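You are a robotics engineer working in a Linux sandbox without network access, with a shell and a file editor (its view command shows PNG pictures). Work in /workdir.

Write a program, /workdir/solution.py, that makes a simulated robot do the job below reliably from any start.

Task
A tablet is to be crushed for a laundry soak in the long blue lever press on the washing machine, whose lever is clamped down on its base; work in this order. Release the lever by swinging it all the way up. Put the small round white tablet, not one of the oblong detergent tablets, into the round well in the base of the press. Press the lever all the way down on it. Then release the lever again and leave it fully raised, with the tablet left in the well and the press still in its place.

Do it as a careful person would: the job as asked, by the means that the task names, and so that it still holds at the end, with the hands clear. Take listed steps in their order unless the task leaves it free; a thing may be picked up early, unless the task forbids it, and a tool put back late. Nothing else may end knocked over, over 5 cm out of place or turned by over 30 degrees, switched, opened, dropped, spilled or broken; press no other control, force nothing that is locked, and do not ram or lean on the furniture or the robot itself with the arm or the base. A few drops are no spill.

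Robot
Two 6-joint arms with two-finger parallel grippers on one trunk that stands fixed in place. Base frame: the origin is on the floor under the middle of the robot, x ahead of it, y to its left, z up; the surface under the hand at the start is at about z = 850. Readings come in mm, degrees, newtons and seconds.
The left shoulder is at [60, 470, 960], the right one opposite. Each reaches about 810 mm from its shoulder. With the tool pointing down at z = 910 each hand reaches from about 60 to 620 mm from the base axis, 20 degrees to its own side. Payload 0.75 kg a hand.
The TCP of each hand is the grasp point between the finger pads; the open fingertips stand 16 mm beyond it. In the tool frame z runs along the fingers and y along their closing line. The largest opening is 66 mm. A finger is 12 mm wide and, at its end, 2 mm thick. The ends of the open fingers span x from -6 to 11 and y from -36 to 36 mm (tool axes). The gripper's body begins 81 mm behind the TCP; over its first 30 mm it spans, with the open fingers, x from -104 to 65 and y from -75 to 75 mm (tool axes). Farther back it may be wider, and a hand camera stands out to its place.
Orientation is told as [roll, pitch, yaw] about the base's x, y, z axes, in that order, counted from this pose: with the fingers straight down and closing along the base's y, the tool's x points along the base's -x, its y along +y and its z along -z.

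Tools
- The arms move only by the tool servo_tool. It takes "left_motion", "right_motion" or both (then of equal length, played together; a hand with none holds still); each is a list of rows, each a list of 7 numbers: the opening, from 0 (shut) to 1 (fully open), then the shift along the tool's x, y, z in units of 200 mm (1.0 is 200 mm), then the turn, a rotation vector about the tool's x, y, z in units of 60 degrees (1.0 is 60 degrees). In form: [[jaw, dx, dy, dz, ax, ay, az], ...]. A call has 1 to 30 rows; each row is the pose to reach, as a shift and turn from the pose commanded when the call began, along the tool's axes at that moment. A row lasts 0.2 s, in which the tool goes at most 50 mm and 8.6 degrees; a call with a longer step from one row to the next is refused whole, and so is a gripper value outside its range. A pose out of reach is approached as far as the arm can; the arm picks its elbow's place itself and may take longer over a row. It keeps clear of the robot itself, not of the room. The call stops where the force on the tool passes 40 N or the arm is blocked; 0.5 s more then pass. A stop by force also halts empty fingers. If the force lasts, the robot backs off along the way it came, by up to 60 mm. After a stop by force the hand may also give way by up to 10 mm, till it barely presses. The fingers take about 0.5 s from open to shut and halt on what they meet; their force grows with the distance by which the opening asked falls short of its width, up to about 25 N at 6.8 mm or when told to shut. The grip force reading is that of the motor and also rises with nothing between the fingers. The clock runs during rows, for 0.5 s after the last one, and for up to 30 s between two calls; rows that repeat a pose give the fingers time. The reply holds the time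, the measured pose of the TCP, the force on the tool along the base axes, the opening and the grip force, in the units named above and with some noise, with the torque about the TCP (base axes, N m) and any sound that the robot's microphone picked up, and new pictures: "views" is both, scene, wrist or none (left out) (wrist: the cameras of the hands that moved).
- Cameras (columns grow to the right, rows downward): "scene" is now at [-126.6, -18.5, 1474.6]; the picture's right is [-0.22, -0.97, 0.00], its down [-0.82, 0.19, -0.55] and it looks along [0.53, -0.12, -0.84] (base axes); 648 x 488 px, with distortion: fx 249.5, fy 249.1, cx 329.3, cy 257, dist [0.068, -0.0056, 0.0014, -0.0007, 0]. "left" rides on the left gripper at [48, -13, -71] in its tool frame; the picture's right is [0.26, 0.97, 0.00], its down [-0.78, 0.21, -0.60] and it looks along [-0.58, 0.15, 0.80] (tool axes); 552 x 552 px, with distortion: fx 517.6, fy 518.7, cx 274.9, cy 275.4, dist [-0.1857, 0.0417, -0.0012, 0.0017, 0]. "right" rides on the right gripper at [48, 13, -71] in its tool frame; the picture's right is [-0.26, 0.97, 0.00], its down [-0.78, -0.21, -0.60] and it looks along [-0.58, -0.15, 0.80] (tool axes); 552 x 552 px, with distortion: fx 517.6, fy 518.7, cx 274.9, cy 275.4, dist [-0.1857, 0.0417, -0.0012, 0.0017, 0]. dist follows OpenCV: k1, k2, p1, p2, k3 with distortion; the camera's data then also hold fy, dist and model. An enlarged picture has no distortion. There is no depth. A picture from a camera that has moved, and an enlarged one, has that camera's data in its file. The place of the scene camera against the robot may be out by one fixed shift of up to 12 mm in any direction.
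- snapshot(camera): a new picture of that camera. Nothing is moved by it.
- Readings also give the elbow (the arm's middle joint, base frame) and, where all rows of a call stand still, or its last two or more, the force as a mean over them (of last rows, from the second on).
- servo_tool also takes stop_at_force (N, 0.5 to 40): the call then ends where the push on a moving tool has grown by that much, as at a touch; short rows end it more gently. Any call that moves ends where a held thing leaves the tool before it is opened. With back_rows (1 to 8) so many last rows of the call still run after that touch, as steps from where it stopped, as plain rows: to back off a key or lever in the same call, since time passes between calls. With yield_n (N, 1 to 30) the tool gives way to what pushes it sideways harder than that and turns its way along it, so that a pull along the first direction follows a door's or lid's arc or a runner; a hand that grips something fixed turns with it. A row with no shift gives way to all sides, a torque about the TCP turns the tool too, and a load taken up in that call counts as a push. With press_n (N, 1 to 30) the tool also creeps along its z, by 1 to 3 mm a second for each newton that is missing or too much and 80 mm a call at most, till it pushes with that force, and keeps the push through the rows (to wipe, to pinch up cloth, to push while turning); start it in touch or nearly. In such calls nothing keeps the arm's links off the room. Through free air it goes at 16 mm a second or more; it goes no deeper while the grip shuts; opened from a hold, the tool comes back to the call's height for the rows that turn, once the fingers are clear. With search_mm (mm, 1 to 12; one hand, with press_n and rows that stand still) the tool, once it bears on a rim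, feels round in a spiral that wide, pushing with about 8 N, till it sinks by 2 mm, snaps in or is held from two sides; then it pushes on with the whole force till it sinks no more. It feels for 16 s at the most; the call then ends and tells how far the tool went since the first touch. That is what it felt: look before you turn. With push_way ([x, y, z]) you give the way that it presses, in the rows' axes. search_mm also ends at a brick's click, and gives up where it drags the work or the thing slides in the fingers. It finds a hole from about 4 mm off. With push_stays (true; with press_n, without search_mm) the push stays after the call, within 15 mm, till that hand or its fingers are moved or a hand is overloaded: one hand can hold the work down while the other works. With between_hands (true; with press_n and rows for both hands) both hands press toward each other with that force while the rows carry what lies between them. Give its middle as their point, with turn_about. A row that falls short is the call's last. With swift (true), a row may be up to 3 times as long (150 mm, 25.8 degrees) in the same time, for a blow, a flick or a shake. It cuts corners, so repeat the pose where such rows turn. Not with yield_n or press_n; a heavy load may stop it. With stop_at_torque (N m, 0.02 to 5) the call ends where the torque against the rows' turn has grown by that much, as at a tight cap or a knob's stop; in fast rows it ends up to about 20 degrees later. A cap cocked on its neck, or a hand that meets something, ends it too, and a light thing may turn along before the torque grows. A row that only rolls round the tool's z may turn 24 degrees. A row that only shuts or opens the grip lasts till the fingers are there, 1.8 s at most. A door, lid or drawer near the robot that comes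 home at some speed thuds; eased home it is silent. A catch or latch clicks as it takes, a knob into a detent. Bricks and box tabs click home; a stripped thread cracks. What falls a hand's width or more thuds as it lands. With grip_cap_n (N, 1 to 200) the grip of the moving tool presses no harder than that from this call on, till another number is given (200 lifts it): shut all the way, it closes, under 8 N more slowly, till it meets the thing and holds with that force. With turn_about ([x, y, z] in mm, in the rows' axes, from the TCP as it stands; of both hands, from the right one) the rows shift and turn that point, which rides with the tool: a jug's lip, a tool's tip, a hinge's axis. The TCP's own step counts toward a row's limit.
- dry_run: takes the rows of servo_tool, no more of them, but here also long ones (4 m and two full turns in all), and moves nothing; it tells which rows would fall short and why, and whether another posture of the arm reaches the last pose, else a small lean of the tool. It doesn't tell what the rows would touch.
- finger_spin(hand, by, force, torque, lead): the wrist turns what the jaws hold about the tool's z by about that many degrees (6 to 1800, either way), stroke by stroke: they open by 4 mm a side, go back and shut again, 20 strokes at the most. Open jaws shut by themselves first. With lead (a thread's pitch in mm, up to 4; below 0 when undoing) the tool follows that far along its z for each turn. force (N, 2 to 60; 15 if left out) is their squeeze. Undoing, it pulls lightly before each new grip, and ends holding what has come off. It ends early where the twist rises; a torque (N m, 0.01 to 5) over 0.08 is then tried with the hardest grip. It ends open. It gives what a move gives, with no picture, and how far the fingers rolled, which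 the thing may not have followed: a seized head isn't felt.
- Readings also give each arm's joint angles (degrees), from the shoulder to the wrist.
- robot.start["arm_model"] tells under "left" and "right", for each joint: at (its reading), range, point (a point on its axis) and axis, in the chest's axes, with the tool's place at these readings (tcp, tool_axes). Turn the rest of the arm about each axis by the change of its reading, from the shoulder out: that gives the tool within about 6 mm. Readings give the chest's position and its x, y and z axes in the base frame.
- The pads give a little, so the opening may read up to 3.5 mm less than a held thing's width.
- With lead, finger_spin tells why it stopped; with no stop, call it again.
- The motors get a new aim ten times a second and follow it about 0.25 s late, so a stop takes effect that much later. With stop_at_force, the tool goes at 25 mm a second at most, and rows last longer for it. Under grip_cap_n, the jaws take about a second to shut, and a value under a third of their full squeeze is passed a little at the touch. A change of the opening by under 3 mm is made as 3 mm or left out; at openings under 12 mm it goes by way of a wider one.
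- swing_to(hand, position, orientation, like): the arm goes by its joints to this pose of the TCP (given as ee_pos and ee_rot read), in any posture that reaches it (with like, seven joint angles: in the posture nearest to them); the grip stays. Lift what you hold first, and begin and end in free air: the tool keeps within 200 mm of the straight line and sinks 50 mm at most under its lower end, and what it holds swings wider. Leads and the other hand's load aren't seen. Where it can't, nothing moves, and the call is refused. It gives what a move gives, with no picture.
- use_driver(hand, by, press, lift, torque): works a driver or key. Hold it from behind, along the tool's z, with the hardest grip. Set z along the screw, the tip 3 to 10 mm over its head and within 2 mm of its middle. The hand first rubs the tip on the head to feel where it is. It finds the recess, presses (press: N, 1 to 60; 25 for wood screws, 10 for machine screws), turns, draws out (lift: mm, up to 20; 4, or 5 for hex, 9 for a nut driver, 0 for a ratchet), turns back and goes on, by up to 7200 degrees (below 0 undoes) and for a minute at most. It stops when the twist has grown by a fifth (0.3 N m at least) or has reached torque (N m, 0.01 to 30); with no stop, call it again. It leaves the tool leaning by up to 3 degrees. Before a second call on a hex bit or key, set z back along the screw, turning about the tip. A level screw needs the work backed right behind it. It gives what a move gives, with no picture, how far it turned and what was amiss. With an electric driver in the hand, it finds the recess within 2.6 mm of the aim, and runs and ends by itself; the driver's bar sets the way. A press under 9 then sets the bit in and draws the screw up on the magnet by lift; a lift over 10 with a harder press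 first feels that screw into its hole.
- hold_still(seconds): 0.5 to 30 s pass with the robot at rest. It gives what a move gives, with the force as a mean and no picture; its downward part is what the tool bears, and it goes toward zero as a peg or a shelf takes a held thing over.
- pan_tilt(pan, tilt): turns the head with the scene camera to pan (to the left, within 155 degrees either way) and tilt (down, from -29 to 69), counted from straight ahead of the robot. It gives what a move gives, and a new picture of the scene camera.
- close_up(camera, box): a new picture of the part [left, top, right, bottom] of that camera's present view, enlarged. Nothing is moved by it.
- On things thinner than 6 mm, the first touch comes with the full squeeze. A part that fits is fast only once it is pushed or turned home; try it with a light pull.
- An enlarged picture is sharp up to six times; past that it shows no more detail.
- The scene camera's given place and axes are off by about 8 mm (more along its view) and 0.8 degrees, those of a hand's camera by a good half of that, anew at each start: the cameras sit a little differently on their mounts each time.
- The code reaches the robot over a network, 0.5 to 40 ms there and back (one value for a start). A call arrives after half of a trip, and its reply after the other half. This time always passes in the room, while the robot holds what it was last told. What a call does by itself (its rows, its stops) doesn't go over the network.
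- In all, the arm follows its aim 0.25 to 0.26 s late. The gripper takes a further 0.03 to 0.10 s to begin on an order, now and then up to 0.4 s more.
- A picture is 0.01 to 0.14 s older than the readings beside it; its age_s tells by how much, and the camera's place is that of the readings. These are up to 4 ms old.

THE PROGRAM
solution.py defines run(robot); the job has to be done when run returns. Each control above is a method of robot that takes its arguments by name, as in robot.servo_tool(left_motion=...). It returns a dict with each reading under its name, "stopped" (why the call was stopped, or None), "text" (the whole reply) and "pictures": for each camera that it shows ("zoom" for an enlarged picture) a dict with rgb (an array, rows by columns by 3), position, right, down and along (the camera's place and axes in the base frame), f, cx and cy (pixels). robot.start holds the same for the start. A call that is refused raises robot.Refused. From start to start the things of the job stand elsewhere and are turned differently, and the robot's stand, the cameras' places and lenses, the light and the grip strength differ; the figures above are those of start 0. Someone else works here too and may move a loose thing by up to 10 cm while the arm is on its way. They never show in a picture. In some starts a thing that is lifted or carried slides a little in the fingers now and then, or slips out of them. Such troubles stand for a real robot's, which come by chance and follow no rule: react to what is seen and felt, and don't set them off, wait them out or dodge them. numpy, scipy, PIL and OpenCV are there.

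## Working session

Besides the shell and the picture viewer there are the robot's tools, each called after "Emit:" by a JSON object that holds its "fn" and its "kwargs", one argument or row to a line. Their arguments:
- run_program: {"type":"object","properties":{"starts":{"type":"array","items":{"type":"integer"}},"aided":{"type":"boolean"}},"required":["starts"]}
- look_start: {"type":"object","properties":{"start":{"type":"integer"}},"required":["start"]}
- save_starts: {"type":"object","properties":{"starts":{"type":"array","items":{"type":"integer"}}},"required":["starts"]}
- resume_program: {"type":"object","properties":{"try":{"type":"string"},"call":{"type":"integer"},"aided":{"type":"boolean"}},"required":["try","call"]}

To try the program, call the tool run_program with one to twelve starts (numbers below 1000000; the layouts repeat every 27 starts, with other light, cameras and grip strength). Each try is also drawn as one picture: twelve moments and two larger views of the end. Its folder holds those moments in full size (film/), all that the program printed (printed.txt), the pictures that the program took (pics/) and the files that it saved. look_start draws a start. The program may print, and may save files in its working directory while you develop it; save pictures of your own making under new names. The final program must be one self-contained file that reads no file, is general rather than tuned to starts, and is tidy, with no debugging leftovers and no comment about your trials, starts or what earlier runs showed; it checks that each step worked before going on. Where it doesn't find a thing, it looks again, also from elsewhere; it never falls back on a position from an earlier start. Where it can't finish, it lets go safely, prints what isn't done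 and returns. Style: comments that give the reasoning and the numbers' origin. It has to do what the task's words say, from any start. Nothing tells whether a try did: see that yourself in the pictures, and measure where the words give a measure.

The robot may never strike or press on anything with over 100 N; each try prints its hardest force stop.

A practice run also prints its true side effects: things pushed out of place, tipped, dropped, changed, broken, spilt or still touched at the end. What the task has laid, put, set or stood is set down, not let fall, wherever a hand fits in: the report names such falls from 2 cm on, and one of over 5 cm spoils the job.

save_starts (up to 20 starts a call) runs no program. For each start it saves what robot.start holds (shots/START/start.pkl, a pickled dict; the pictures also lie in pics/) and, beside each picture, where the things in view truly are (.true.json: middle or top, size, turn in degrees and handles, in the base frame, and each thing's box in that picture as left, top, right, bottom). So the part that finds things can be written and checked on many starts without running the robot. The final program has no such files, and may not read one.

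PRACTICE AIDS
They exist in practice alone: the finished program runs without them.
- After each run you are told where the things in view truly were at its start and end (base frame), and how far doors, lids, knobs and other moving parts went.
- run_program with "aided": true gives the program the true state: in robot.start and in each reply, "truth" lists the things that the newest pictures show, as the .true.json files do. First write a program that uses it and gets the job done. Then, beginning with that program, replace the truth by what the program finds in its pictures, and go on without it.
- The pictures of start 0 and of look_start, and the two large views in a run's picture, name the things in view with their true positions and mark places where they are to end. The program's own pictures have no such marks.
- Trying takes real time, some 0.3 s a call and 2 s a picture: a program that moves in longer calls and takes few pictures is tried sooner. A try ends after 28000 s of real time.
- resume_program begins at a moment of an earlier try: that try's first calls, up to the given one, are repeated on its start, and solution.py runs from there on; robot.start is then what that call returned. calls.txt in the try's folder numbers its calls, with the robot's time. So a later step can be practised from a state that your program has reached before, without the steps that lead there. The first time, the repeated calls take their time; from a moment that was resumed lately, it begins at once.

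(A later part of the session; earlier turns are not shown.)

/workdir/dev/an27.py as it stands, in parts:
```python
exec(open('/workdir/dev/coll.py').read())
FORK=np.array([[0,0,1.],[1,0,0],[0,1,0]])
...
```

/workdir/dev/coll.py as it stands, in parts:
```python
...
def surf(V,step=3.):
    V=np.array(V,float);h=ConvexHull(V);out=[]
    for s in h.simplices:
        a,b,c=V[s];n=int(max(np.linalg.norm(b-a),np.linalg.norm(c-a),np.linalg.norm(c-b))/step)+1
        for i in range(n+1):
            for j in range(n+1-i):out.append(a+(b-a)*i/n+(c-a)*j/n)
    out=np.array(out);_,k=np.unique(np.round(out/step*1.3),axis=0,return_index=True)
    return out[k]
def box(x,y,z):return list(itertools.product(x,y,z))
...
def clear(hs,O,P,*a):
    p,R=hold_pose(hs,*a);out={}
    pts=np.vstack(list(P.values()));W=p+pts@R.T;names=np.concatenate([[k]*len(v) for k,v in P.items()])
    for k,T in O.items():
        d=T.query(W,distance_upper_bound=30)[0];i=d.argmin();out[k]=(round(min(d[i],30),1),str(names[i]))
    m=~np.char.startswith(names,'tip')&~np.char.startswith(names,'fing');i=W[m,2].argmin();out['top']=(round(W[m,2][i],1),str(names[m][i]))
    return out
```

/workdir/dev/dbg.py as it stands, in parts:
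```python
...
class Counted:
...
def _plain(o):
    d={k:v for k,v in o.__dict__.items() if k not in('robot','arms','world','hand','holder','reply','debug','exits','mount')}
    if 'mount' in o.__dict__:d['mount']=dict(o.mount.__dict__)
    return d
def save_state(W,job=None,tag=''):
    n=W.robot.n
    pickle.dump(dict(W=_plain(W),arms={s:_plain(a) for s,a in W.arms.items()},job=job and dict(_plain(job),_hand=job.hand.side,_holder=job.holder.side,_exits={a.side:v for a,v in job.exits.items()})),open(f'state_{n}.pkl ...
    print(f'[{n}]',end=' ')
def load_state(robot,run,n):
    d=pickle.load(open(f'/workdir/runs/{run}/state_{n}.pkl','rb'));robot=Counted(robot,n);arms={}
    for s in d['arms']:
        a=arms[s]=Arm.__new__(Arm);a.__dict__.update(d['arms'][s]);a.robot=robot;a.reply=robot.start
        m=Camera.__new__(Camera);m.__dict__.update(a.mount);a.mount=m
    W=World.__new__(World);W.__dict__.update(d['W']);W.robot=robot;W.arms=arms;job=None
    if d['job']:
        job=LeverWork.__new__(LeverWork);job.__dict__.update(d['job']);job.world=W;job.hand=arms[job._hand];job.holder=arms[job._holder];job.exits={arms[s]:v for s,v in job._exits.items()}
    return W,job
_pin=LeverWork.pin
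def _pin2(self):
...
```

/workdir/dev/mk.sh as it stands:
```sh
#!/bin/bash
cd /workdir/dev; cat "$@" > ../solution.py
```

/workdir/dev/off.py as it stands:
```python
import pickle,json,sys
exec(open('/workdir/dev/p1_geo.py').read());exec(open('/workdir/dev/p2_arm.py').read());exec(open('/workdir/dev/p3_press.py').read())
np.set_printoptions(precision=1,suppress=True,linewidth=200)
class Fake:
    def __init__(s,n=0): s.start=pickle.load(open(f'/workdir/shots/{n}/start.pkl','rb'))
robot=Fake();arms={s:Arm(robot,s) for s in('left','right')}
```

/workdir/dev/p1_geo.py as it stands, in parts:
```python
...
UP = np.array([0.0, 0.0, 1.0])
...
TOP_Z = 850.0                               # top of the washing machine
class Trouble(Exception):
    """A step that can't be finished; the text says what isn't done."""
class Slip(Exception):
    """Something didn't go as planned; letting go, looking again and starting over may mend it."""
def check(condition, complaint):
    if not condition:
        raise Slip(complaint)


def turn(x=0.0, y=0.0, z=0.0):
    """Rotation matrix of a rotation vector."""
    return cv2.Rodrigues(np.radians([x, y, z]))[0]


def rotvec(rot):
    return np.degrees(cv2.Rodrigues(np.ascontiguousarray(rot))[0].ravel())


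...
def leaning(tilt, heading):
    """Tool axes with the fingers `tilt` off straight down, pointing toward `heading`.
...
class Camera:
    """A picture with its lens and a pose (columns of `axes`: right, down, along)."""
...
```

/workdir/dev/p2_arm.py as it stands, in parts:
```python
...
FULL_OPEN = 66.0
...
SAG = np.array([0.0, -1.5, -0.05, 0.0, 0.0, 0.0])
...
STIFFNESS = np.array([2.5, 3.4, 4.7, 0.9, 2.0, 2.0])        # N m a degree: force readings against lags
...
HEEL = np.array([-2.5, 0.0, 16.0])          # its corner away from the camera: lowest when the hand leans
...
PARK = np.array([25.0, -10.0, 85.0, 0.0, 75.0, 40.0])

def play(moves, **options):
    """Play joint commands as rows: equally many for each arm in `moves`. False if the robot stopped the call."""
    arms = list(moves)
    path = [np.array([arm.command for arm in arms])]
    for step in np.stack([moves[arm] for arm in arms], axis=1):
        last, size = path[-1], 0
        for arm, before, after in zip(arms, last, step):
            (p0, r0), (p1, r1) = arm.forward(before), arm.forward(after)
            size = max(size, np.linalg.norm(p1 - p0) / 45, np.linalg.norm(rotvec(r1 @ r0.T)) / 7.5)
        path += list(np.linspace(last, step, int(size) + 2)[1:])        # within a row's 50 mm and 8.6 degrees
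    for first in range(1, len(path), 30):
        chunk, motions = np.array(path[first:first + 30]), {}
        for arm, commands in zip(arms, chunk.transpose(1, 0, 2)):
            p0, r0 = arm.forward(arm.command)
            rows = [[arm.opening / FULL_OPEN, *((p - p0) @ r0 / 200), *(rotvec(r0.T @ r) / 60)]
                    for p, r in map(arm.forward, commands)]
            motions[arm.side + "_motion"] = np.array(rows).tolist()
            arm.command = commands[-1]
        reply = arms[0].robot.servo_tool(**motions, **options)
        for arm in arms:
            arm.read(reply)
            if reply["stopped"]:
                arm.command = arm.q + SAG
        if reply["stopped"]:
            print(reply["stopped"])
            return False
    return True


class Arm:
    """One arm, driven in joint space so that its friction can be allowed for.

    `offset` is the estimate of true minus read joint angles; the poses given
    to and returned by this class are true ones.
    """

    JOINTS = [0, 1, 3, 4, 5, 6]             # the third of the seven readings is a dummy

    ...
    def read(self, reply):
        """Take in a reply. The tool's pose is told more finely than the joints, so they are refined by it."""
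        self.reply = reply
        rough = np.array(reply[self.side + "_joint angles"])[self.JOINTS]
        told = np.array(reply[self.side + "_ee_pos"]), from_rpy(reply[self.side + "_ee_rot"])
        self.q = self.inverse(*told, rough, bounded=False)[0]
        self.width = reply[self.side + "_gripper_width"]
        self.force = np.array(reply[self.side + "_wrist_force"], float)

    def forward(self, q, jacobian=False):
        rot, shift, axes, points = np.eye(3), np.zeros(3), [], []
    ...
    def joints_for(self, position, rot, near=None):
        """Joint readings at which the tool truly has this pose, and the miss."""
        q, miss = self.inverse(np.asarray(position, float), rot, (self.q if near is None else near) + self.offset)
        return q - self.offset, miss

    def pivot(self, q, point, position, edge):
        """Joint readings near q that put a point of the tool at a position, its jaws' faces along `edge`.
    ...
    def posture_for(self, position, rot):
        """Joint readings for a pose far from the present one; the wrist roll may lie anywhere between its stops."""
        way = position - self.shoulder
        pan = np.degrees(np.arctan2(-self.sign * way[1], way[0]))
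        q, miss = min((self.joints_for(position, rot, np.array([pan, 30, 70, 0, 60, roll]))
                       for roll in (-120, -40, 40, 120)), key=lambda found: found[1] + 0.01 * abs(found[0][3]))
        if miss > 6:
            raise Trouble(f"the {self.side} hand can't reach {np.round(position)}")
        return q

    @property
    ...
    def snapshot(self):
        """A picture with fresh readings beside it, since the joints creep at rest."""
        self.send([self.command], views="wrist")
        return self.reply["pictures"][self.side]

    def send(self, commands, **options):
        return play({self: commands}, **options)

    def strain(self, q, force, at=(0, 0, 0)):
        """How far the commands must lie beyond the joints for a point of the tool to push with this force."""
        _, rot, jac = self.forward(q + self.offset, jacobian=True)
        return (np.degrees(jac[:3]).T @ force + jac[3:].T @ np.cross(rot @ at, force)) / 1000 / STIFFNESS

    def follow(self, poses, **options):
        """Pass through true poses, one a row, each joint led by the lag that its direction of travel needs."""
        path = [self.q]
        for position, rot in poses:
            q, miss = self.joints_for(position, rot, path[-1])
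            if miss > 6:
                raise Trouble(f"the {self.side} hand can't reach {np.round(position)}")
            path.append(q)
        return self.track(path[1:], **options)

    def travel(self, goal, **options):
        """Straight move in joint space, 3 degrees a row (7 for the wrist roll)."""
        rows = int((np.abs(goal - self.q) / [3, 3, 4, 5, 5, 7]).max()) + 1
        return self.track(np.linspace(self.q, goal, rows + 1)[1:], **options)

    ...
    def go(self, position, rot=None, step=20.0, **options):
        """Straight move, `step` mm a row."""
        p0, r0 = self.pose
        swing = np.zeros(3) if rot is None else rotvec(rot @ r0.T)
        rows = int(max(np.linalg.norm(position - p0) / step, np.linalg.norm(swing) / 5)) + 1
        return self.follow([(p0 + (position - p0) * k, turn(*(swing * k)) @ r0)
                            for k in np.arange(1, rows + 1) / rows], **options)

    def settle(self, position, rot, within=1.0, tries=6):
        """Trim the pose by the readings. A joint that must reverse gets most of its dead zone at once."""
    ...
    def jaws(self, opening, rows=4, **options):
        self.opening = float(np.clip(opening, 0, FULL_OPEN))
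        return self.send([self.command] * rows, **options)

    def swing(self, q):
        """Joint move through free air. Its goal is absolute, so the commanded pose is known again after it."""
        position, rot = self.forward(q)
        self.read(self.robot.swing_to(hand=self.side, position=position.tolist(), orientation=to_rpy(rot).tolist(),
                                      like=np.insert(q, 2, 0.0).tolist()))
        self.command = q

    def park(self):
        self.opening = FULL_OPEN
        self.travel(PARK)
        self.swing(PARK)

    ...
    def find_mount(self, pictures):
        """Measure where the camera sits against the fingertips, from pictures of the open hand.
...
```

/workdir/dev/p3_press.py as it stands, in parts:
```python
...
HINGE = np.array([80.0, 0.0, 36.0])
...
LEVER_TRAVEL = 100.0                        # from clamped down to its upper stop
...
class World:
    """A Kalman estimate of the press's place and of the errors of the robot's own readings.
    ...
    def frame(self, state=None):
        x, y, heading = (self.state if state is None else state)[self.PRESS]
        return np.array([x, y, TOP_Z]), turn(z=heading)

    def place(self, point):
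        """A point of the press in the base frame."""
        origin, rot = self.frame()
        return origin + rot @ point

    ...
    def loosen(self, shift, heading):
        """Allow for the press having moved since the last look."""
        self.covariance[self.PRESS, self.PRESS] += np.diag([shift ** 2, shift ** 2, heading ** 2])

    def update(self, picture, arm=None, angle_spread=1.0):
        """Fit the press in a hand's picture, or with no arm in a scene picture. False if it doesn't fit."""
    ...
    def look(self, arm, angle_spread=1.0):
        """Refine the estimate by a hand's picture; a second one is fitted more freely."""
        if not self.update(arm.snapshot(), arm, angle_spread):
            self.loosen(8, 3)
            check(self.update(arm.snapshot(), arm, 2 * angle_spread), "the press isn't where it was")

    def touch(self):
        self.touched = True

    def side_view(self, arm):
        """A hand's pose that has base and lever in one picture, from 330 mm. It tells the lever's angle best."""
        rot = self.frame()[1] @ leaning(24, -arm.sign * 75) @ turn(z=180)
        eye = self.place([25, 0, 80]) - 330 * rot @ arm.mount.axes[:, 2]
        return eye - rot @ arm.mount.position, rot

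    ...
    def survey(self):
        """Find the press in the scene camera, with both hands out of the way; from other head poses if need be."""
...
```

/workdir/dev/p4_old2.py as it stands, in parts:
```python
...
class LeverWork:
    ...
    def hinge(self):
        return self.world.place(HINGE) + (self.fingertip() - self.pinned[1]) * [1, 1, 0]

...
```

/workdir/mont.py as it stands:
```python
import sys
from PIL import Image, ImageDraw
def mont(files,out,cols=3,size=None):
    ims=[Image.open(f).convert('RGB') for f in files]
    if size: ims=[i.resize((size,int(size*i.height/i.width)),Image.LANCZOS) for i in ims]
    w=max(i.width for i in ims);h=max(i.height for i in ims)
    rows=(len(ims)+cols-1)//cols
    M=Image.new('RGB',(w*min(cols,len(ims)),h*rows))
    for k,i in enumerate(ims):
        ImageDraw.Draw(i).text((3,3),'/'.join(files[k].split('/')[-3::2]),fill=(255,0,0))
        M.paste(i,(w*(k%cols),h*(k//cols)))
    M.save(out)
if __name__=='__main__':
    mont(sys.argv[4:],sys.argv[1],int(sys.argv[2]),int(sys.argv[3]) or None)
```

```bash
cd /workdir/dev; cp p4_lever.py p4_pinch.py; python3 - <<'EOF'
s=open('p2_arm.py').read()
old=s[s.index("def play("):s.index("class Arm:")]
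new='''def play(moves, **options):
    """Play joint commands as rows: equally many for each arm in `moves`. False if the robot stopped the call."""
    arms = list(moves)
    path, ahead = [np.array([arm.command for arm in arms])], list(np.stack([moves[arm] for arm in arms], axis=1))
    while ahead:                            # steps are cut until each is within a row's 50 mm and 8.6 degrees
        size = np.abs(ahead[0] - path[-1]).max() / 12
        for arm, before, after in zip(arms, path[-1], ahead[0]):
            (p0, r0), (p1, r1) = arm.forward(before), arm.forward(after)
            size = max(size, np.linalg.norm(p1 - p0) / 48, np.linalg.norm(rotvec(r1 @ r0.T)) / 8.3)
        if size > 1:
            ahead[:1] = np.linspace(path[-1], ahead[0], int(size) + 2)[1:]
        else:
            path.append(ahead.pop(0))
    for first in range(1, len(path), 30):
        chunk, motions = np.array(path[first:first + 30]), {}
        for arm, commands in zip(arms, chunk.transpose(1, 0, 2)):
            p0, r0 = arm.forward(arm.command)
            rows = [[arm.opening / FULL_OPEN, *((p - p0) @ r0 / 200), *(rotvec(r0.T @ r) / 60)]
                    for p, r in map(arm.forward, commands)]
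            motions[arm.side + "_motion"] = np.array(rows).tolist()
        try:
            reply = arms[0].robot.servo_tool(**motions, **options)
        except arms[0].robot.Refused as refusal:
            raise Slip(f"a move was refused ({refusal})")
        for arm, command in zip(arms, chunk[-1]):
            arm.read(reply)
            arm.command = arm.q + SAG if reply["stopped"] else command
        if reply["stopped"]:
            print(reply["stopped"])
            return False
    return True


'''
s=s.replace(old,new)
s=s.replace('''        if miss > 6:
            raise Trouble(f"the {self.side} hand can't reach {np.round(position)}")
        return q
''','''        check(miss < 6, f"the {self.side} hand can't reach {np.round(position)}")
        return q
''')
s=s.replace('''            if miss > 6:
                raise Trouble(f"the {self.side} hand can't reach {np.round(position)}")
''','''            check(miss < 6, f"the {self.side} hand can't reach {np.round(position)}")
''')
s=s.replace('''        self.force = np.array(reply[self.side + "_wrist_force"], float)
''','''        self.force = np.array(reply[self.side + "_wrist_force"], float)
        self.torque = np.array(reply[self.side + "_wrist_torque"], float)
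''')
old=s[s.index("    def strain("):s.index("    def follow(")]
new='''    def strain(self, q, force, at=(0, 0, 0), torque=0):
        """How far the commands must lie beyond the joints for a point of the tool to push and twist (N mm) so hard."""
        _, rot, jac = self.forward(q + self.offset, jacobian=True)
        return (np.degrees(jac[:3]).T @ force + jac[3:].T @ (np.cross(rot @ at, force) + torque)) / 1000 / STIFFNESS

'''
s=s.replace(old,new)
old=s[s.index("        q, miss = min((self.joints_for(position, rot, np.array([pan"):s.index("        check(miss < 6, f\"the {self.side} hand can't reach {np.round(position)}\")\n        return q")]
new='''        found = [self.joints_for(position, rot, np.array([pan, 30, 70, forearm, 60, roll]))
                 for forearm, roll in product((-70, 0, 70), (-120, 0, 120))]
        q, miss = min(found, key=lambda f: f[1] + 10 * (f[0][4] < 0))       # one wrist branch throughout
'''
s=s.replace(old,new)
open('p2_arm.py','w').write(s)
EOF
cat > p4_lever.py <<'EOF'


# ------------------------------------------------------------------ the lever
# The press weighs 4 N and stands loose, and its hinge takes 2 to 4 N m. So the
# left hand pins the base down with a fingertip while the right one works the
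# lever, its jaws open. A low lever is lifted or pushed down by its end. Pushing
# a high one would slide the press, so there the jaws straddle it from the side
# and turn it like a spanner, with hardly any force left over.

BASE_TOP = 12.0
WEIGHT, SLIDING = 4.0, 0.35                 # of the press, in newtons, and its friction on the machine
# Newtons with which the fingertip pins the base between strokes and during
# them: friction shows in the force reading, and the robot stops a call at 40.
RESTING, PINNING = 12.0, 27.0
# Where it pins the base (x, y, tilt, heading, roll) for raising and for lowering:
# as far from the edge that the press would tip over as leaves the hands 10 mm.
HOLDS = {1: (-62, 13, 49, 105, 90), -1: (7, 29, 40, 90, 55)}
LOW = 30.0                                  # under this angle the spanner hand would meet the soap or the machine
LEVER_LENGTH, LEVER_MIDDLE, LEVER_HALF = 190.0, 1.0, 5.2    # its mid-plane lies 1 mm over the hinge
FINGER_MIDDLE = 2.7                         # tool x
# Tool axes against the lowered lever. From the front: one finger over the
# other, the camera to the right. From the side: the jaws close along the
# lever, the camera is underneath.
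FROM_FRONT = np.array([[0, 0, 1.0], [-1, 0, 0], [0, -1, 0]])
FROM_SIDE = np.array([[0, -1, 0], [0, 0, 1.0], [-1, 0, 0]])
END_RADIUS, SPANNER_RADIUS = 177.0, 140.0   # where the fingertip, and the middle of the jaws, meet the lever
SPANNER = np.array([FINGER_MIDDLE, 0, 10.0])                # point of the tool that is in the lever's middle
# The roll against the lever at which both fingers touch it (66 mm apart and 18
# wide there, the lever 10 thick), and that which leaves 9 mm either side.
BITING, SLACK = 24.0, 40.0


class LeverWork:
    """One spell of work on the lever, from coming in to backing out."""

    def __init__(self, world, goal):
        self.world, self.goal = world, goal
        self.way = 1 if goal > 0 else -1
        self.hand, self.holder = world.arms["right"], world.arms["left"]
        self.pinning = False
        self.ways_out = {self.hand: [], self.holder: []}    # the poses by which each hand came in

    # The holding hand.

    def hold_pose(self, back=0.0, up=0.0):
        x, y, tilt, heading, roll = HOLDS[self.way]
        rot = self.world.frame()[1] @ leaning(tilt, -heading) @ turn(z=roll)
        return self.world.place([x, y, BASE_TOP + up]) - rot @ (HEEL + [0, 0, back]), rot

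    def fingertip(self):
        position, rot = self.holder.pose
        return position + rot @ HEEL

    def pressing(self, newtons):
        """The command with which the holding hand, staying where it is, presses down this hard."""
        return self.holder.q + SAG + self.holder.strain(self.holder.q, -newtons * UP, HEEL)

    def pin(self):
        world, holder = self.world, self.holder
        position, rot = self.hold_pose(back=80)
        self.ways_out[holder] = [position + [0, 80, 60], position]
        holder.opening = FULL_OPEN          # shut, the fingers fill the picture
        check(holder.travel(holder.posture_for(self.ways_out[holder][0], rot)), "the way to the base is blocked")
        for back in (80, 42):
            check(holder.go(*self.hold_pose(back)), "the way to the base is blocked")
            world.look(holder)
        world.touch()
        holder.jaws(0, rows=2)
        self.pinning = True
        check(holder.go(*self.hold_pose(up=6), step=10), "the way to the base is blocked")
        holder.settle(*self.hold_pose(up=6), within=1.5)
        check(holder.go(*self.hold_pose(up=-2), step=4), "the base was met too early")
        holder.send([self.pressing(RESTING)] * 2)
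        check(abs(self.fingertip()[2] - TOP_Z - BASE_TOP) < 6, "the fingertip isn't on the base")

    def unpin(self):
        holder = self.holder
        if self.pinning:
            self.pinning = False
            holder.send([self.pressing(0)] * 2)
            holder.go(holder.pose[0] + 8 * UP)
        if self.ways_out[holder]:
            self.withdraw(holder)
            holder.park()

    # The working hand.

    def withdraw(self, arm):
        while self.ways_out[arm]:
            arm.go(self.ways_out[arm].pop())

    def on_lever(self, angle, radius, above=0.0):
        """A point over the middle of the lever when it stands at this angle."""
        return self.world.place(HINGE + turn(y=angle) @ [-radius, 0, LEVER_MIDDLE + above])

    def come_in(self, pose):
        """Bring the hand along its fingers to pose(), looking at the press on the way."""
        world, hand = self.world, self.hand

        def backed(distance):
            position, rot = pose()
            return position - distance * rot[:, 2], rot

        position, rot = backed(90)
        self.ways_out[hand] = [position + 30 * UP]
        check(hand.travel(hand.posture_for(position + 30 * UP, rot)), "the way to the lever is blocked")
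        for distance in (90, 45):
            check(hand.go(*backed(distance)), "the way to the lever is blocked")
            world.look(hand, angle_spread=2)
        self.ways_out[hand].append(hand.pose[0])
        check(hand.go(*pose(), step=10), "the fingers met the lever")
        hand.settle(*pose(), within=1.5, tries=3)

    def stroke(self, commands, loads):
        """Play a stroke, the other hand pinning the base harder as the load rises."""
        world, tip = self.world, self.fingertip()
        undisturbed = play({self.hand: commands, self.holder: [self.pressing(RESTING + (PINNING - RESTING) * load) for load in loads]})
        world.state[:2] += (self.fingertip() - tip)[:2]     # the press goes with the fingertip
        world.loosen(4, 2)
        print(f' H{np.round(self.fingertip()-tip)}',tru(world))
        check(undisturbed, "a stroke was stopped")
        check(self.fingertip()[2] > tip[2] - 5, "the fingertip slid off the base")

    def by_its_end(self, aim):
        """Lift the lever's end on the lower finger, or push it down with the back of that finger."""
        world, hand, way = self.world, self.hand, self.way
        tip = np.array([FINGER_MIDDLE, FULL_OPEN / 2 + 1 - way, 16])
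        # Lower than 24 degrees, the hand would meet the robot's own table.
        dip = 24 if way > 0 else np.interp(world.angle, [0, LOW], [40, 18])

        def contact(angle, rot, gap=0.0):
            """Where the fingertip is; off the lever's face, if the lever's end rests on the finger."""
            slope = np.degrees(np.arcsin(-rot[2, 2])) - 15 * (way < 0)      # the finger's back rises by 15 degrees
            gap += (LEVER_LENGTH - END_RADIUS) * np.tan(np.radians(max(way * (slope - angle), 0)))
            return self.on_lever(angle, END_RADIUS, -way * (LEVER_HALF + gap))

        def pose():
            rot = world.frame()[1] @ turn(y=dip) @ FROM_FRONT
            return contact(world.angle, rot, gap=4) - rot @ tip, rot

        self.come_in(pose)
        across = world.frame()[1][:, 1]
        steps = int(abs(aim - world.angle) / 4.5) + 1
        angles = np.r_[world.angle, np.linspace(world.angle, aim, steps + 1), aim, aim, aim]
        loads = np.r_[0.4, np.ones(steps + 2), 0.4, 0]
        q, lag, commands = hand.q, hand.command - hand.q - SAG, []
        for angle, load in zip(angles, loads):
            ahead = hand.pivot(q, tip, contact(angle, hand.forward(q + hand.offset)[1], 4 * (load == 0)), across)
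            # Nearly upright, the push stays within the fingertip's friction and slides the press least.
            push = world.frame()[1] @ [0.25 * (way > 0), 0, way]
            push *= load * world.friction / END_RADIUS / abs(push @ world.frame()[1] @ turn(y=angle)[:, 2])
            lag = np.clip(lag + 10 * (ahead - q), -DRAG, DRAG) * [1, 0, 0, 1, 1, 1]
            q = ahead
            commands.append(q + SAG + lag + hand.strain(q, push, tip))
        print(f'end {world.angle:.1f}>{aim:.0f}', end='')
        self.stroke(commands, loads)
        world.angle = np.clip(aim, 0, LEVER_TRAVEL)
        self.ways_out[hand][1:] = [hand.pose[0] - 40 * hand.pose[1][:, 2]]
        self.ways_out[hand][0] = hand.pose[0] - 90 * hand.pose[1][:, 2] + 30 * UP
        self.withdraw(hand)

    def as_spanner(self, aim):
        """Straddle the lever from the side, roll the hand until both fingers bite, and carry on round the hinge."""
        world, hand, way = self.world, self.hand, self.way

        def pose(angle=None, roll=SLACK):
            angle = world.angle if angle is None else angle
            rot = world.frame()[1] @ turn(y=angle - way * roll) @ FROM_SIDE
            return self.on_lever(angle, SPANNER_RADIUS) - rot @ SPANNER, rot

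        self.come_in(pose)
        steps = int(abs(aim - world.angle) / 7) + 1
        angles = np.r_[[world.angle] * 3, np.linspace(world.angle, aim, steps + 1), [aim] * 4]
        rolls = np.r_[32, BITING + 2, [BITING] * (steps + 3), BITING + 3, 33, SLACK]
        loads = np.r_[0, 0, 0.5, np.ones(steps + 2), 0, 0, 0]
        q, lag, commands = hand.q, hand.command - hand.q - SAG, []
        for angle, roll, load in zip(angles, rolls, loads):
            ahead, miss = hand.joints_for(*pose(angle, roll), q)
            check(miss < 6, "the lever is out of reach")
            axes = world.frame()[1] @ turn(y=angle)
            push = axes @ [0, 0, 5.0] if way > 0 else -12 * UP
            twist = way * world.friction - SPANNER_RADIUS * push @ axes[:, 2]
            lag, q = np.clip(lag + 10 * (ahead - q), -DRAG, DRAG), ahead
            commands.append(q + SAG + lag + load * hand.strain(q, push, SPANNER, twist * axes[:, 1]))
        print(f'spanner {world.angle:.1f}>{aim:.0f}', end='')
        self.stroke(commands, loads)
        world.angle = np.clip(aim, 0, LEVER_TRAVEL)
        self.ways_out[hand][1:] = [hand.pose[0] - 40 * hand.pose[1][:, 2]]
        self.ways_out[hand][0] = hand.pose[0] - 90 * hand.pose[1][:, 2] + 30 * UP
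        self.withdraw(hand)

    def side_look(self):
        world, hand = self.world, self.hand
        hand.opening = FULL_OPEN
        check(hand.travel(hand.posture_for(*world.side_view(hand))), "the way to the lever is blocked")
        world.look(hand, angle_spread=5)
        print(f'side view {world.angle:.1f} {world.state[:3]-world.home}')
EOF
cat > fake.py <<'EOF'
# kinematic stand-in: records hand poses of the whole plan, reports reach and clearance
exec(open('/workdir/dev/coll.py').read())
exec(open('/workdir/dev/p4_lever.py').read())
import os
if os.path.exists('/workdir/dev/p5_tablet.py'):exec(open('/workdir/dev/p5_tablet.py').read())
tru=lambda w:''
LOG=[];TAG=['']
_strain=Arm.strain
Arm.strain=lambda s,q,*a,**k:np.zeros(6)
DRAG=DRAG*0;SAG=SAG*0
def play(moves,**o):
    A=list(moves);T=0
    for step in np.stack([moves[a] for a in A],axis=1):
        n=1
        for a,c in zip(A,step):
            (p0,r0),(p1,r1)=a.forward(a.q),a.forward(c);n=max(n,int(max(np.linalg.norm(p1-p0)/48,np.linalg.norm(rotvec(r1@r0.T))/8.3))+1)
        T+=.2*n
        for a,c in zip(A,step):a.q=a.command=c;a.width=a.opening
        LOG.append((TAG[0],W.angle,{s:(a.q.copy(),a.opening) for s,a in arms.items()},[a.side for a in A]))
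    TIME[0]+=T+.5
    return True
TIME=[0]
def _swing(s,q):s.q=s.command=q;TIME[0]+=1
Arm.swing=_swing
def _look(s,arm,angle_spread=1):TIME[0]+=1.5
World.look=_look
def setup(c,hd=0):
    global W
    LOG.clear();TIME[0]=0
    for a in arms.values():a.q=a.command=PARK.copy();a.opening=66
    W=World(robot,arms);W.state[:3]=[*c,hd];W.home=W.state[:3].copy();W.friction=3300
    return W
HC={}
def hpts(sign,w):
    k=(sign,round(w))
    if k not in HC:
        P=hand(sign,w,5.);HC[k]=(np.vstack(list(P.values())),np.concatenate([[n]*len(v) for n,v in P.items()]))
    return HC[k]
a_=np.radians(np.arange(0,360,15))
cyl=lambda x,y,r,z0,z1:surf([(x+r*np.cos(t),y+r*np.sin(t),z) for t in a_ for z in(z0,z1)],4)
OB={k:cKDTree(v) for k,v in dict(soap=surf(box((-37,17),(-161,-79),(0,26))),tablet=cyl(-10,-120,9,26,32),cup=cyl(160,140,30,0,60),bottle=cyl(260,20,45,0,221),sponge=surf(box((55,145),(-315,-245),(0,32))),
    base=surf(box((-100,100),(-37.5,37.5),(0,11))),cheek=np.vstack([surf(box((60,95),(19*s,26*s),(11,45)),2) for s in(1,-1)]+[cyl(30,0,27,11,19)])).items()}
LEV=cKDTree(np.vstack([surf(box((-190,10),(-15,15),(-4,6))),cyl(-50,0,18,-21,-4)]))
def report(limit=14):
    O,Rp=W.frame();res={}
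    for tag,ang,st,mov in LOG:
        P={}
        for s,(q,w) in st.items():
            p,R=arms[s].forward(q);pts,names=hpts(arms[s].sign,w);P[s]=((p+pts@R.T-O)@Rp,names,p+pts@R.T)
        def put(k,d,names):
            i=d.argmin();key=(tag,k)
            if d[i]<res.get(key,(99,))[0]:res[key]=(round(d[i]),str(names[i]))
        for s in mov:
            X,names,G=P[s];body=~np.char.startswith(names,'tip')
            for k,T in OB.items():put(s[0]+'-'+k,T.query(X[body],distance_upper_bound=40)[0],names[body])
            put(s[0]+'-top',X[body,2],names[body])
            put(s[0]+'-rtable',np.hypot(np.maximum(G[:,0]-150,0),np.maximum(G[:,2]-893,0)),names)
            if 'stroke' not in tag:
                b2=body&~np.char.startswith(names,'fing') if 'in' in tag else body
                put(s[0]+'-lever',LEV.query((X[b2]-HINGE)@turn(y=ang),distance_upper_bound=40)[0],names[b2])
            q=st[s][0];m=np.minimum(q-arms[s].limits[0],arms[s].limits[1]-q);put(s[0]+'-limit',m+8,[f'j{i+1}' for i in range(6)])
        put('hands',cKDTree(P['left'][0]).query(P['right'][0],distance_upper_bound=40)[0],P['right'][1])
    return {k:v for k,v in res.items() if v[0]<limit}
EOF
cat > t_plan.py <<'EOF'
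exec(open('/workdir/dev/fake.py').read())
import io,contextlib
def wrap(name):
    f=getattr(LeverWork,name)
    def g(s,*a,**k):
        old=TAG[0];TAG[0]=(old+'.' if old else '')+name[:7]+('+' if s.way>0 else '-')*(not old)
        try:return f(s,*a,**k)
        finally:TAG[0]=old
    setattr(LeverWork,name,g)
for n in('pin','unpin','come_in','stroke','by_its_end','as_spanner','side_look','withdraw'):wrap(n)
def job(c):
    W=setup(c);msg=''
    try:
      with contextlib.redirect_stdout(io.StringIO()):
        j=LeverWork(W,100);j.side_look();j.pin();j.by_its_end(30);j.side_look();j.as_spanner(100);j.side_look();j.unpin()
        j=LeverWork(W,0);j.side_look();j.pin();j.as_spanner(32);j.side_look();j.by_its_end(-3);j.side_look();j.unpin()
    except Slip as e:msg=f'SLIP {e} {LOG[-1][0]}'
    return f'{c} t={TIME[0]:.0f} {msg}\n'+''.join(f'    {k} {v}\n' for k,v in report().items())
from multiprocessing import Pool
for o in Pool(2).map(job,[(383,0),(400,-50),(490,3),(401,50),(462,50),(475,-50)]):print(o,end='')
EOF
time python3 t_plan.py
```

```text
(383, 0) t=145 
    ('pin+', 'l-base') (6, 'fing1')
    ('by_its_+.come_in', 'r-rtable') (0, 'rail')
    ('by_its_+.stroke', 'r-rtable') (3, 'rail')
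    ('by_its_+.stroke', 'l-base') (6, 'fing1')
    ('as_span+.stroke', 'l-base') (6, 'fing1')
    ('unpin+', 'l-base') (6, 'fing1')
    ('pin-', 'l-base') (12, 'fing1')
    ('as_span-.stroke', 'l-base') (12, 'fing1')
    ('as_span-.stroke', 'r-tablet') (2, 'rail')
    ('as_span-.stroke', 'r-soap') (4, 'rail')
    ('as_span-.withdra', 'r-soap') (6, 'rail')
    ('as_span-.withdra', 'r-tablet') (6, 'rail')
    ('by_its_-.stroke', 'l-base') (12, 'fing1')
    ('unpin-', 'l-base') (12, 'fing1')
(400, -50) t=148 
    ('pin+', 'l-base') (6, 'fing1')
    ('by_its_+.come_in', 'r-rtable') (1, 'rail')
    ('by_its_+.stroke', 'l-base') (6, 'fing1')
    ('as_span+.stroke', 'l-base') (6, 'fing1')
    ('unpin+', 'l-base') (6, 'fing1')
    ('pin-', 'l-base') (12, 'fing1')
    ('as_span-.stroke', 'l-base') (12, 'fing1')
    ('as_span-.stroke', 'r-tablet') (2, 'rail')
    ('as_span-.stroke', 'r-soap') (4, 'rail')
    ('as_span-.withdra', 'r-soap') (6, 'rail')
    ('as_span-.withdra', 'r-tablet') (6, 'rail')
    ('by_its_-.stroke', 'l-base') (12, 'fing1')
    ('unpin-', 'l-base') (12, 'fing1')
(490, 3) t=128 SLIP the lever is out of reach by_its_-.come_in
    ('pin+', 'l-base') (6, 'fing1')
    ('by_its_+.stroke', 'l-base') (6, 'fing1')
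    ('as_span+.stroke', 'r-limit') (8, 'j2')
    ('as_span+.stroke', 'l-base') (6, 'fing1')
    ('as_span+.withdra', 'r-limit') (13, 'j2')
    ('unpin+', 'l-base') (6, 'fing1')
    ('pin-', 'l-base') (12, 'fing1')
    ('as_span-.come_in', 'r-limit') (8, 'j2')
    ('as_span-.stroke', 'r-limit') (8, 'j2')
    ('as_span-.stroke', 'l-base') (12, 'fing1')
    ('as_span-.stroke', 'r-tablet') (2, 'rail')
    ('as_span-.stroke', 'r-soap') (4, 'rail')
    ('as_span-.withdra', 'r-soap') (6, 'rail')
    ('as_span-.withdra', 'r-tablet') (6, 'rail')
(401, 50) t=144 
    ('pin+', 'l-base') (6, 'fing1')
    ('by_its_+.come_in', 'r-rtable') (1, 'rail')
    ('by_its_+.stroke', 'l-base') (6, 'fing1')
    ('as_span+.stroke', 'l-base') (6, 'fing1')
    ('unpin+', 'l-base') (6, 'fing1')
    ('pin-', 'l-base') (12, 'fing1')
    ('as_span-.stroke', 'l-base') (12, 'fing1')
    ('as_span-.stroke', 'r-tablet') (2, 'rail')
    ('as_span-.stroke', 'r-soap') (4, 'rail')
    ('as_span-.withdra', 'r-soap') (6, 'rail')
    ('as_span-.withdra', 'r-tablet') (6, 'rail')
    ('by_its_-.stroke', 'l-base') (12, 'fing1')
    ('unpin-', 'l-base') (12, 'fing1')
(462, 50) t=145 
    ('pin+', 'l-base') (6, 'fing1')
    ('by_its_+.stroke', 'l-base') (6, 'fing1')
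    ('as_span+.stroke', 'r-limit') (9, 'j2')
    ('as_span+.stroke', 'l-base') (6, 'fing1')
    ('unpin+', 'l-base') (6, 'fing1')
    ('pin-', 'l-base') (12, 'fing1')
    ('as_span-.come_in', 'r-limit') (10, 'j2')
    ('as_span-.stroke', 'r-limit') (9, 'j2')
    ('as_span-.stroke', 'l-base') (12, 'fing1')
    ('as_span-.stroke', 'r-tablet') (2, 'rail')
    ('as_span-.stroke', 'r-soap') (4, 'rail')
    ('as_span-.withdra', 'r-soap') (6, 'rail')
    ('as_span-.withdra', 'r-tablet') (6, 'rail')
    ('by_its_-.stroke', 'l-base') (12, 'fing1')
    ('unpin-', 'l-base') (12, 'fing1')
(475, -50) t=129 SLIP the lever is out of reach by_its_-.come_in
    ('pin+', 'l-base') (6, 'fing1')
    ('by_its_+.stroke', 'l-base') (6, 'fing1')
    ('as_span+.stroke', 'l-base') (6, 'fing1')
    ('unpin+', 'l-base') (6, 'fing1')
    ('pin-', 'l-base') (12, 'fing1')
    ('as_span-.stroke', 'l-base') (12, 'fing1')
    ('as_span-.stroke', 'r-tablet') (2, 'rail')
    ('as_span-.stroke', 'r-soap') (4, 'rail')
    ('as_span-.withdra', 'r-soap') (6, 'rail')
    ('as_span-.withdra', 'r-tablet') (6, 'rail')
real	0m16.481s
user	0m28.725s
sys	0m0.263s
```

```bash
cd /workdir/dev; python3 - <<'EOF'
s=open('dbg.py').read()
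s=s[:s.index("def save_state")]+'''def save_state(W,job=None,tag=''):
    n=W.robot.n
    pickle.dump(dict(W=_plain(W),arms={s:_plain(a) for s,a in W.arms.items()},job=job and dict(_plain(job),_exits={a.side:v for a,v in job.ways_out.items()})),open(f'state_{n}.pkl','wb'))
    print(f'[{n}]',end=' ')
def load_state(robot,run,n):
    d=pickle.load(open(f'/workdir/runs/{run}/state_{n}.pkl','rb'));robot=Counted(robot,n);arms={}
    for s in d['arms']:
        a=arms[s]=Arm.__new__(Arm);a.__dict__.update(d['arms'][s]);a.robot=robot;a.reply=robot.start
        m=Camera.__new__(Camera);m.__dict__.update(a.mount);a.mount=m
    W=World.__new__(World);W.__dict__.update(d['W']);W.robot=robot;W.arms=arms;job=None
    if d['job']:
        job=LeverWork.__new__(LeverWork);job.__dict__.update(d['job']);job.world=W;job.hand=arms['right'];job.holder=arms['left'];job.ways_out={arms[s]:v for s,v in job._exits.items()}
    return W,job
'''
s=s.replace("'exits','mount'","'ways_out','mount'")
open('dbg.py','w').write(s)
EOF
cat > e26.py <<'EOF'
def run(robot):
    robot=Counted(robot)
    arms={s:Arm(robot,s) for s in('left','right')};W=World(robot,arms)
    for s,a in arms.items():
        a.swing(PARK);a.find_mount([robot.start['pictures'][s],a.snapshot()])
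    W.survey();W.friction=3000
    j=LeverWork(W,100);j.side_look();j.pin();save_state(W,j);j.by_its_end(31);j.side_look();save_state(W,j)
    j.as_spanner(92);j.side_look();save_state(W,j)
EOF
./mk.sh p1_geo.py p2_arm.py p3_press.py p4_lever.py dbg.py e26.py
```

```text
(no output)
```

Emit:
{"fn": "run_program", "kwargs": {
  "starts": [8],
  "aided": true
}}

```text
start 8: the program crashed; ended at 69 s after 43 calls; force stops 0; side effects: crusher lever is still touched; picture: runs/039_start8/film.png
truly, at the start (base frame, mm): crusher lever middle [487.0, 3.0, 885.0], turned to 0.0 degrees (shut -100.0, open 0.0); tablet middle [480.0, -117.0, 879.0], turned 90.0 degrees; pill crusher top [520.0, 3.0, 863.0], turned -90.0 degrees; gall soap bar middle [480.0, -117.0, 863.0], turned 90.0 degrees; button middle [500.0, 103.0, 852.0], turned 90.0 degrees; pill crusher middle [490.0, 3.0, 872.0], turned -90.0 degrees; washing machine program dial middle [349.0, -115.0, 776.0], turned to -0.0 degrees (shut 0.0, open 315.0); washing machine soap drawer middle [440.0, 66.0, 770.0], slid to 0.0 (shut 0.0, open 200.0); tumble dryer start button middle [337.0, 255.0, 760.0], slid to -0.0 (shut 0.0, open 2.0); washing machine power button middle [357.0, -270.0, 760.0], slid to -0.0 (shut 0.0, open 2.0)
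truly, at the end (base frame, mm): crusher lever middle [505.0, 5.0, 934.0], turned to -36.0 degrees (shut -100.0, open 0.0); tablet middle [480.0, -117.0, 879.0], turned 90.0 degrees; pill crusher top [522.0, 5.0, 863.0], turned -90.0 degrees; pill crusher middle [492.0, 5.0, 872.0], turned -90.0 degrees; button middle [500.0, 103.0, 852.0], turned 90.0 degrees; washing machine soap drawer middle [440.0, 66.0, 770.0], slid to 0.0 (shut 0.0, open 200.0); gall soap bar middle [480.0, -117.0, 863.0], turned 90.0 degrees; washing machine program dial middle [349.0, -115.0, 776.0], turned to -0.0 degrees (shut 0.0, open 315.0); dosing cup middle [650.0, 143.0, 880.0], turned 90.0 degrees; laundry liquid bottle middle [750.0, 23.0, 959.0], turned -90.0 degrees; bottle cap middle [750.0, 23.0, 1063.0], turned -90.0 degrees; cleaning cloth middle [518.0, 352.0, 853.0], its own corners [[629.0, 238.0, 854.0], [634.0, 455.0, 853.0], [414.0, 462.0, 854.0], [409.0, 244.0, 853.0]], 100% lying open; sponge middle [550.0, -330.0, 866.0]; tablet tub middle [770.0, -197.0, 872.0], turned 90.0 degrees; detergent tablet middle [791.0, -227.0, 861.0], turned 90.0 degrees; washer tap middle [883.0, -50.0, 1020.0], turned to 90.0 degrees (shut 0.0, open 90.0)
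truly, parts that move: crusher lever turns from -100 (shut) to 0 (open) degrees: 0 at the start, -36 to 0 on the way, -36 at the end; washing machine program dial turns from 0 (shut) to 315 (open) degrees: -0 at the start, -0 to -0 on the way, -0 at the end; washing machine soap drawer slides from 0 (shut) to 200 (open) mm: 0 at the start, 0 to 0 on the way, 0 at the end; tumble dryer start button slides from 0 (shut) to 2 (open) mm: -0 at the start, -0 to -0 on the way, -0 at the end; washing machine power button slides from 0 (shut) to 2 (open) mm: -0 at the start, -0 to -0 on the way, -0 at the end; tumble dryer power button slides from 0 (shut) to 2 (open) mm: -0 at the start, -0 to -0 on the way, -0 at the end; tumble dryer program dial turns from 0 (shut) to 315 (open) degrees: -0 at the start, -0 to -0 on the way, -0 at the end; washing machine start button slides from 0 (shut) to 2 (open) mm: -0 at the start, -0 to -0 on the way, -0 at the end
  1s q0.99 z1 a-0.4 [479.5   0.3  -0.6];side view -0.0 [0. 0. 0.]
[19] end 0.1>31 H[-0.  1. -0.] L-30.6 P490,4/0
side view 30.9 [-0.1  1.1 -0.2]
[32] spanner 31.2>92stopped in row 7 (right hand): the arm was blocked; the commanded pose is now the measured one
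 H[3. 2. 0.] L-36.0 P492,5/0
Traceback (most recent call last):
  File "solution.py", line 966, in run
    j.as_spanner(92);j.side_look();save_state(W,j)
    ~~~~~~~~~~~~^^^^
  File "solution.py", line 888, in as_spanner
    self.stroke(commands, loads)
    ~~~~~~~~~~~^^^^^^^^^^^^^^^^^
  File "solution.py", line 823, in stroke
    check(undisturbed, "a stroke was stopped")
    ~~~~~^^^^^^^^^^^^^^^^^^^^^^^^^^^^^^^^^^^^^
  File "solution.py", line 26, in check
    raise Slip(complaint)
<run_path>.Slip: a stroke was stopped
```

```bash
cd /workdir; ls runs/039_start8; python3 mont.py /tmp/m.png 3 420 runs/039_start8/fit_0[5-9]*.png runs/039_start8/film/$(ls runs/039_start8/film | tail -1); ls runs/039_start8/film
cd dev; cat > e27.py <<'EOF'
_play=play
def run(robot):
    global play
    W,job=load_state(robot,'039_start8',32);hand,holder=job.hand,job.holder
    def split(moves,**o):
        if len(moves)<2:return _play(moves,**o)
        tip=job.fingertip()
        for a,b in((0,2),(2,3),(3,4),(4,5),(5,6),(6,7)):
            ok=_play({k:v[a:b] for k,v in moves.items()},views='wrist' if b in(2,5) else 'none')
            print(b,'lag',hand.command-hand.q,'F',hand.force,'T',np.round(hand.torque*10),hand.width,'q6',round(hand.q[5],1),'| H',job.fingertip()-tip,holder.force,tru(W))
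            if not ok:break
        return ok
    play=split
    try:job.as_spanner(92)
    except Slip:pass
EOF
./mk.sh p1_geo.py p2_arm.py p3_press.py p4_lever.py dbg.py e27.py
```

```text
calls.txt
film
film.png
fit_01_scene.png
fit_02_right.png
fit_03_left.png
fit_04_left.png
fit_05_right.png
fit_06_right.png
fit_07_right.png
fit_08_right.png
fit_09_right.png
look_01.pkl
look_02.pkl
look_03.pkl
look_04.pkl
look_05.pkl
look_06.pkl
look_07.pkl
look_08.pkl
look_09.pkl
pics
printed.txt
solution.py
state_19.pkl
state_32.pkl
00_0s.png
01_6s.png
02_14s.png
03_30s.png
04_35s.png
05_41s.png
06_41s.png
07_49s.png
08_56s.png
09_67s.png
10_69s.png
11_69s.png
```

View /tmp/m.png

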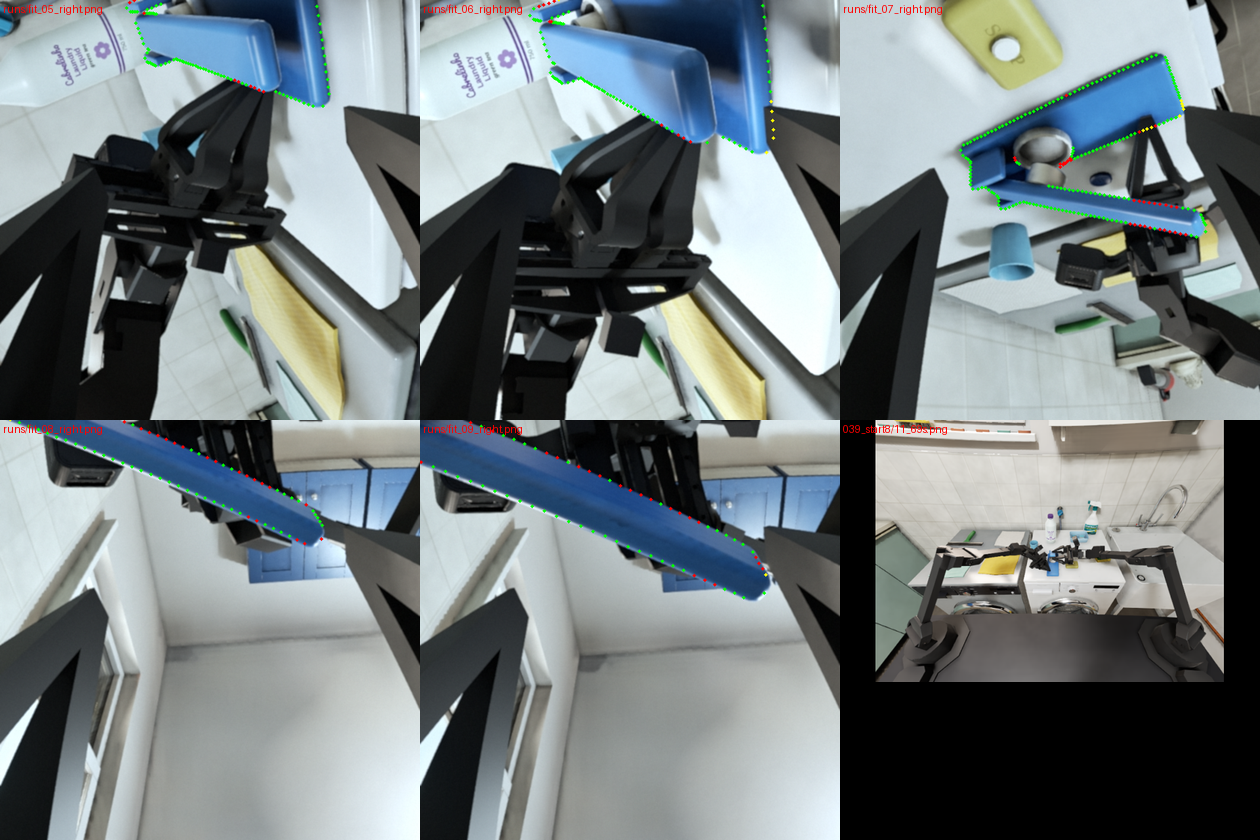

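Emit:
{"fn": "resume_program", "kwargs": {
  "try": "039_start8",
  "call": 32,
  "aided": true
}}

```text
start 8: the program ran to its end; ended at 67 s after 16 calls; force stops 0; side effects: crusher lever is still touched; picture: runs/040_start8/film.png
truly, at the start (base frame, mm): crusher lever middle [487.0, 3.0, 885.0], turned to 0.0 degrees (shut -100.0, open 0.0); tablet middle [480.0, -117.0, 879.0], turned 90.0 degrees; pill crusher top [520.0, 3.0, 863.0], turned -90.0 degrees; gall soap bar middle [480.0, -117.0, 863.0], turned 90.0 degrees; button middle [500.0, 103.0, 852.0], turned 90.0 degrees; pill crusher middle [490.0, 3.0, 872.0], turned -90.0 degrees; washing machine program dial middle [349.0, -115.0, 776.0], turned to -0.0 degrees (shut 0.0, open 315.0); washing machine soap drawer middle [440.0, 66.0, 770.0], slid to 0.0 (shut 0.0, open 200.0); tumble dryer start button middle [337.0, 255.0, 760.0], slid to -0.0 (shut 0.0, open 2.0); washing machine power button middle [357.0, -270.0, 760.0], slid to -0.0 (shut 0.0, open 2.0)
truly, at the end (base frame, mm): crusher lever middle [501.0, 5.0, 929.0], turned to -32.0 degrees (shut -100.0, open 0.0); tablet middle [480.0, -117.0, 879.0], turned 90.0 degrees; pill crusher middle [492.0, 5.0, 872.0], turned -90.0 degrees; washing machine soap drawer middle [440.0, 66.0, 770.0], slid to 0.0 (shut 0.0, open 200.0); gall soap bar middle [480.0, -117.0, 863.0], turned 90.0 degrees; washing machine program dial middle [349.0, -115.0, 776.0], turned to -0.0 degrees (shut 0.0, open 315.0); dosing cup middle [650.0, 143.0, 880.0], turned 90.0 degrees; laundry liquid bottle middle [750.0, 23.0, 959.0], turned -90.0 degrees; bottle cap middle [750.0, 23.0, 1063.0], turned -90.0 degrees;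 cleaning cloth middle [518.0, 352.0, 853.0], its own corners [[629.0, 238.0, 854.0], [634.0, 455.0, 853.0], [414.0, 462.0, 854.0], [409.0, 244.0, 853.0]], 100% lying open; sponge middle [550.0, -330.0, 866.0]; tablet tub middle [770.0, -197.0, 872.0], turned 90.0 degrees; detergent tablet middle [791.0, -167.0, 861.0], turned 96.0 degrees; detergent tablet middle [791.0, -227.0, 861.0], turned 90.0 degrees; washer tap middle [883.0, -50.0, 1020.0], turned to 90.0 degrees (shut 0.0, open 90.0)
truly, parts that move: crusher lever turns from -100 (shut) to 0 (open) degrees: 0 at the start, -32 to 0 on the way, -32 at the end; washing machine program dial turns from 0 (shut) to 315 (open) degrees: -0 at the start, -0 to -0 on the way, -0 at the end; washing machine soap drawer slides from 0 (shut) to 200 (open) mm: 0 at the start, 0 to 0 on the way, 0 at the end; tumble dryer start button slides from 0 (shut) to 2 (open) mm: -0 at the start, -0 to -0 on the way, -0 at the end; washing machine power button slides from 0 (shut) to 2 (open) mm: -0 at the start, -0 to -0 on the way, -0 at the end; tumble dryer power button slides from 0 (shut) to 2 (open) mm: -0 at the start, -0 to -0 on the way, -0 at the end; tumble dryer program dial turns from 0 (shut) to 315 (open) degrees: -0 at the start, -0 to -0 on the way, -0 at the end; washing machine start button slides from 0 (shut) to 2 (open) mm: -0 at the start, -0 to -0 on the way, -0 at the end
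  2r q0.62 z3 a31.4 [492.   11.3   0.4];spanner 31.4>922 lag [-0.2 -1.8 -0.4  0.2  0.2  0.6] F [-0.2  1.7 -2.7] T [-1. -0. -3.] 66.0 q6 -127.8 | H [-0.1  0.1  0.1] [ 9.9 -8.2 13.8] L-29.7 P490,4/0
3 lag [-0.4 -1.8 -0.4  1.4  0.2  2.8] F [-3.3  0.2 -5. ] T [ 3. -6.  1.] 66.0 q6 -127.4 | H [-0.3  0.6  0.1] [12.2 -9.8 20.3] L-29.7 P490,4/0
4 lag [-0.7 -1.9 -0.4  2.4  0.4  3.3] F [-0.4  0.6 -5.7] T [  2. -10.   5.] 66.0 q6 -127.3 | H [-0.2  0.6 -0. ] [ 13.7 -10.3  29.1] L-29.7 P490,4/0
stopped in row 1 (right hand): the arm was blocked; the commanded pose is now the measured one
5 lag [ 0.  -1.5 -0.   0.   0.   0. ] F [1.6 1.3 0.5] T [-3. -1. -2.] 66.0 q6 -123.3 | H [ 1.7  2.5 -0. ] [-5.1  2.9  0.1] L-32.0 P492,5/0
 H[ 2.  3. -0.] L-32.0 P492,5/0
```

```bash
cd /workdir/dev; cat > e28.py <<'EOF'
_play=play
def run(robot):
    global play
    W,job=load_state(robot,'039_start8',32);hand,holder=job.hand,job.holder
    def split(moves,**o):
        if len(moves)<2:return _play(moves,**o)
        tip=job.fingertip()
        _play({k:v[:2] for k,v in moves.items()});holder.send([job.pressing(27)]);q0=hand.command.copy()
        for d in (2,4,5,6,7,8,10,12,14,16):
            ok=hand.send([q0+[0,0,0,0,0,d]])
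            print(d,'lag',hand.command-hand.q,'F',hand.force,'T',np.round(hand.torque*10),hand.width,'q6',round(hand.q[5],1),'| H',job.fingertip()-tip,tru(W))
            if not ok:print(hand.reply['text'][:300]);break
        return False
    play=split
    try:job.as_spanner(92)
    except Slip:pass
EOF
./mk.sh p1_geo.py p2_arm.py p3_press.py p4_lever.py dbg.py e28.py
```

```text
(no output)
```

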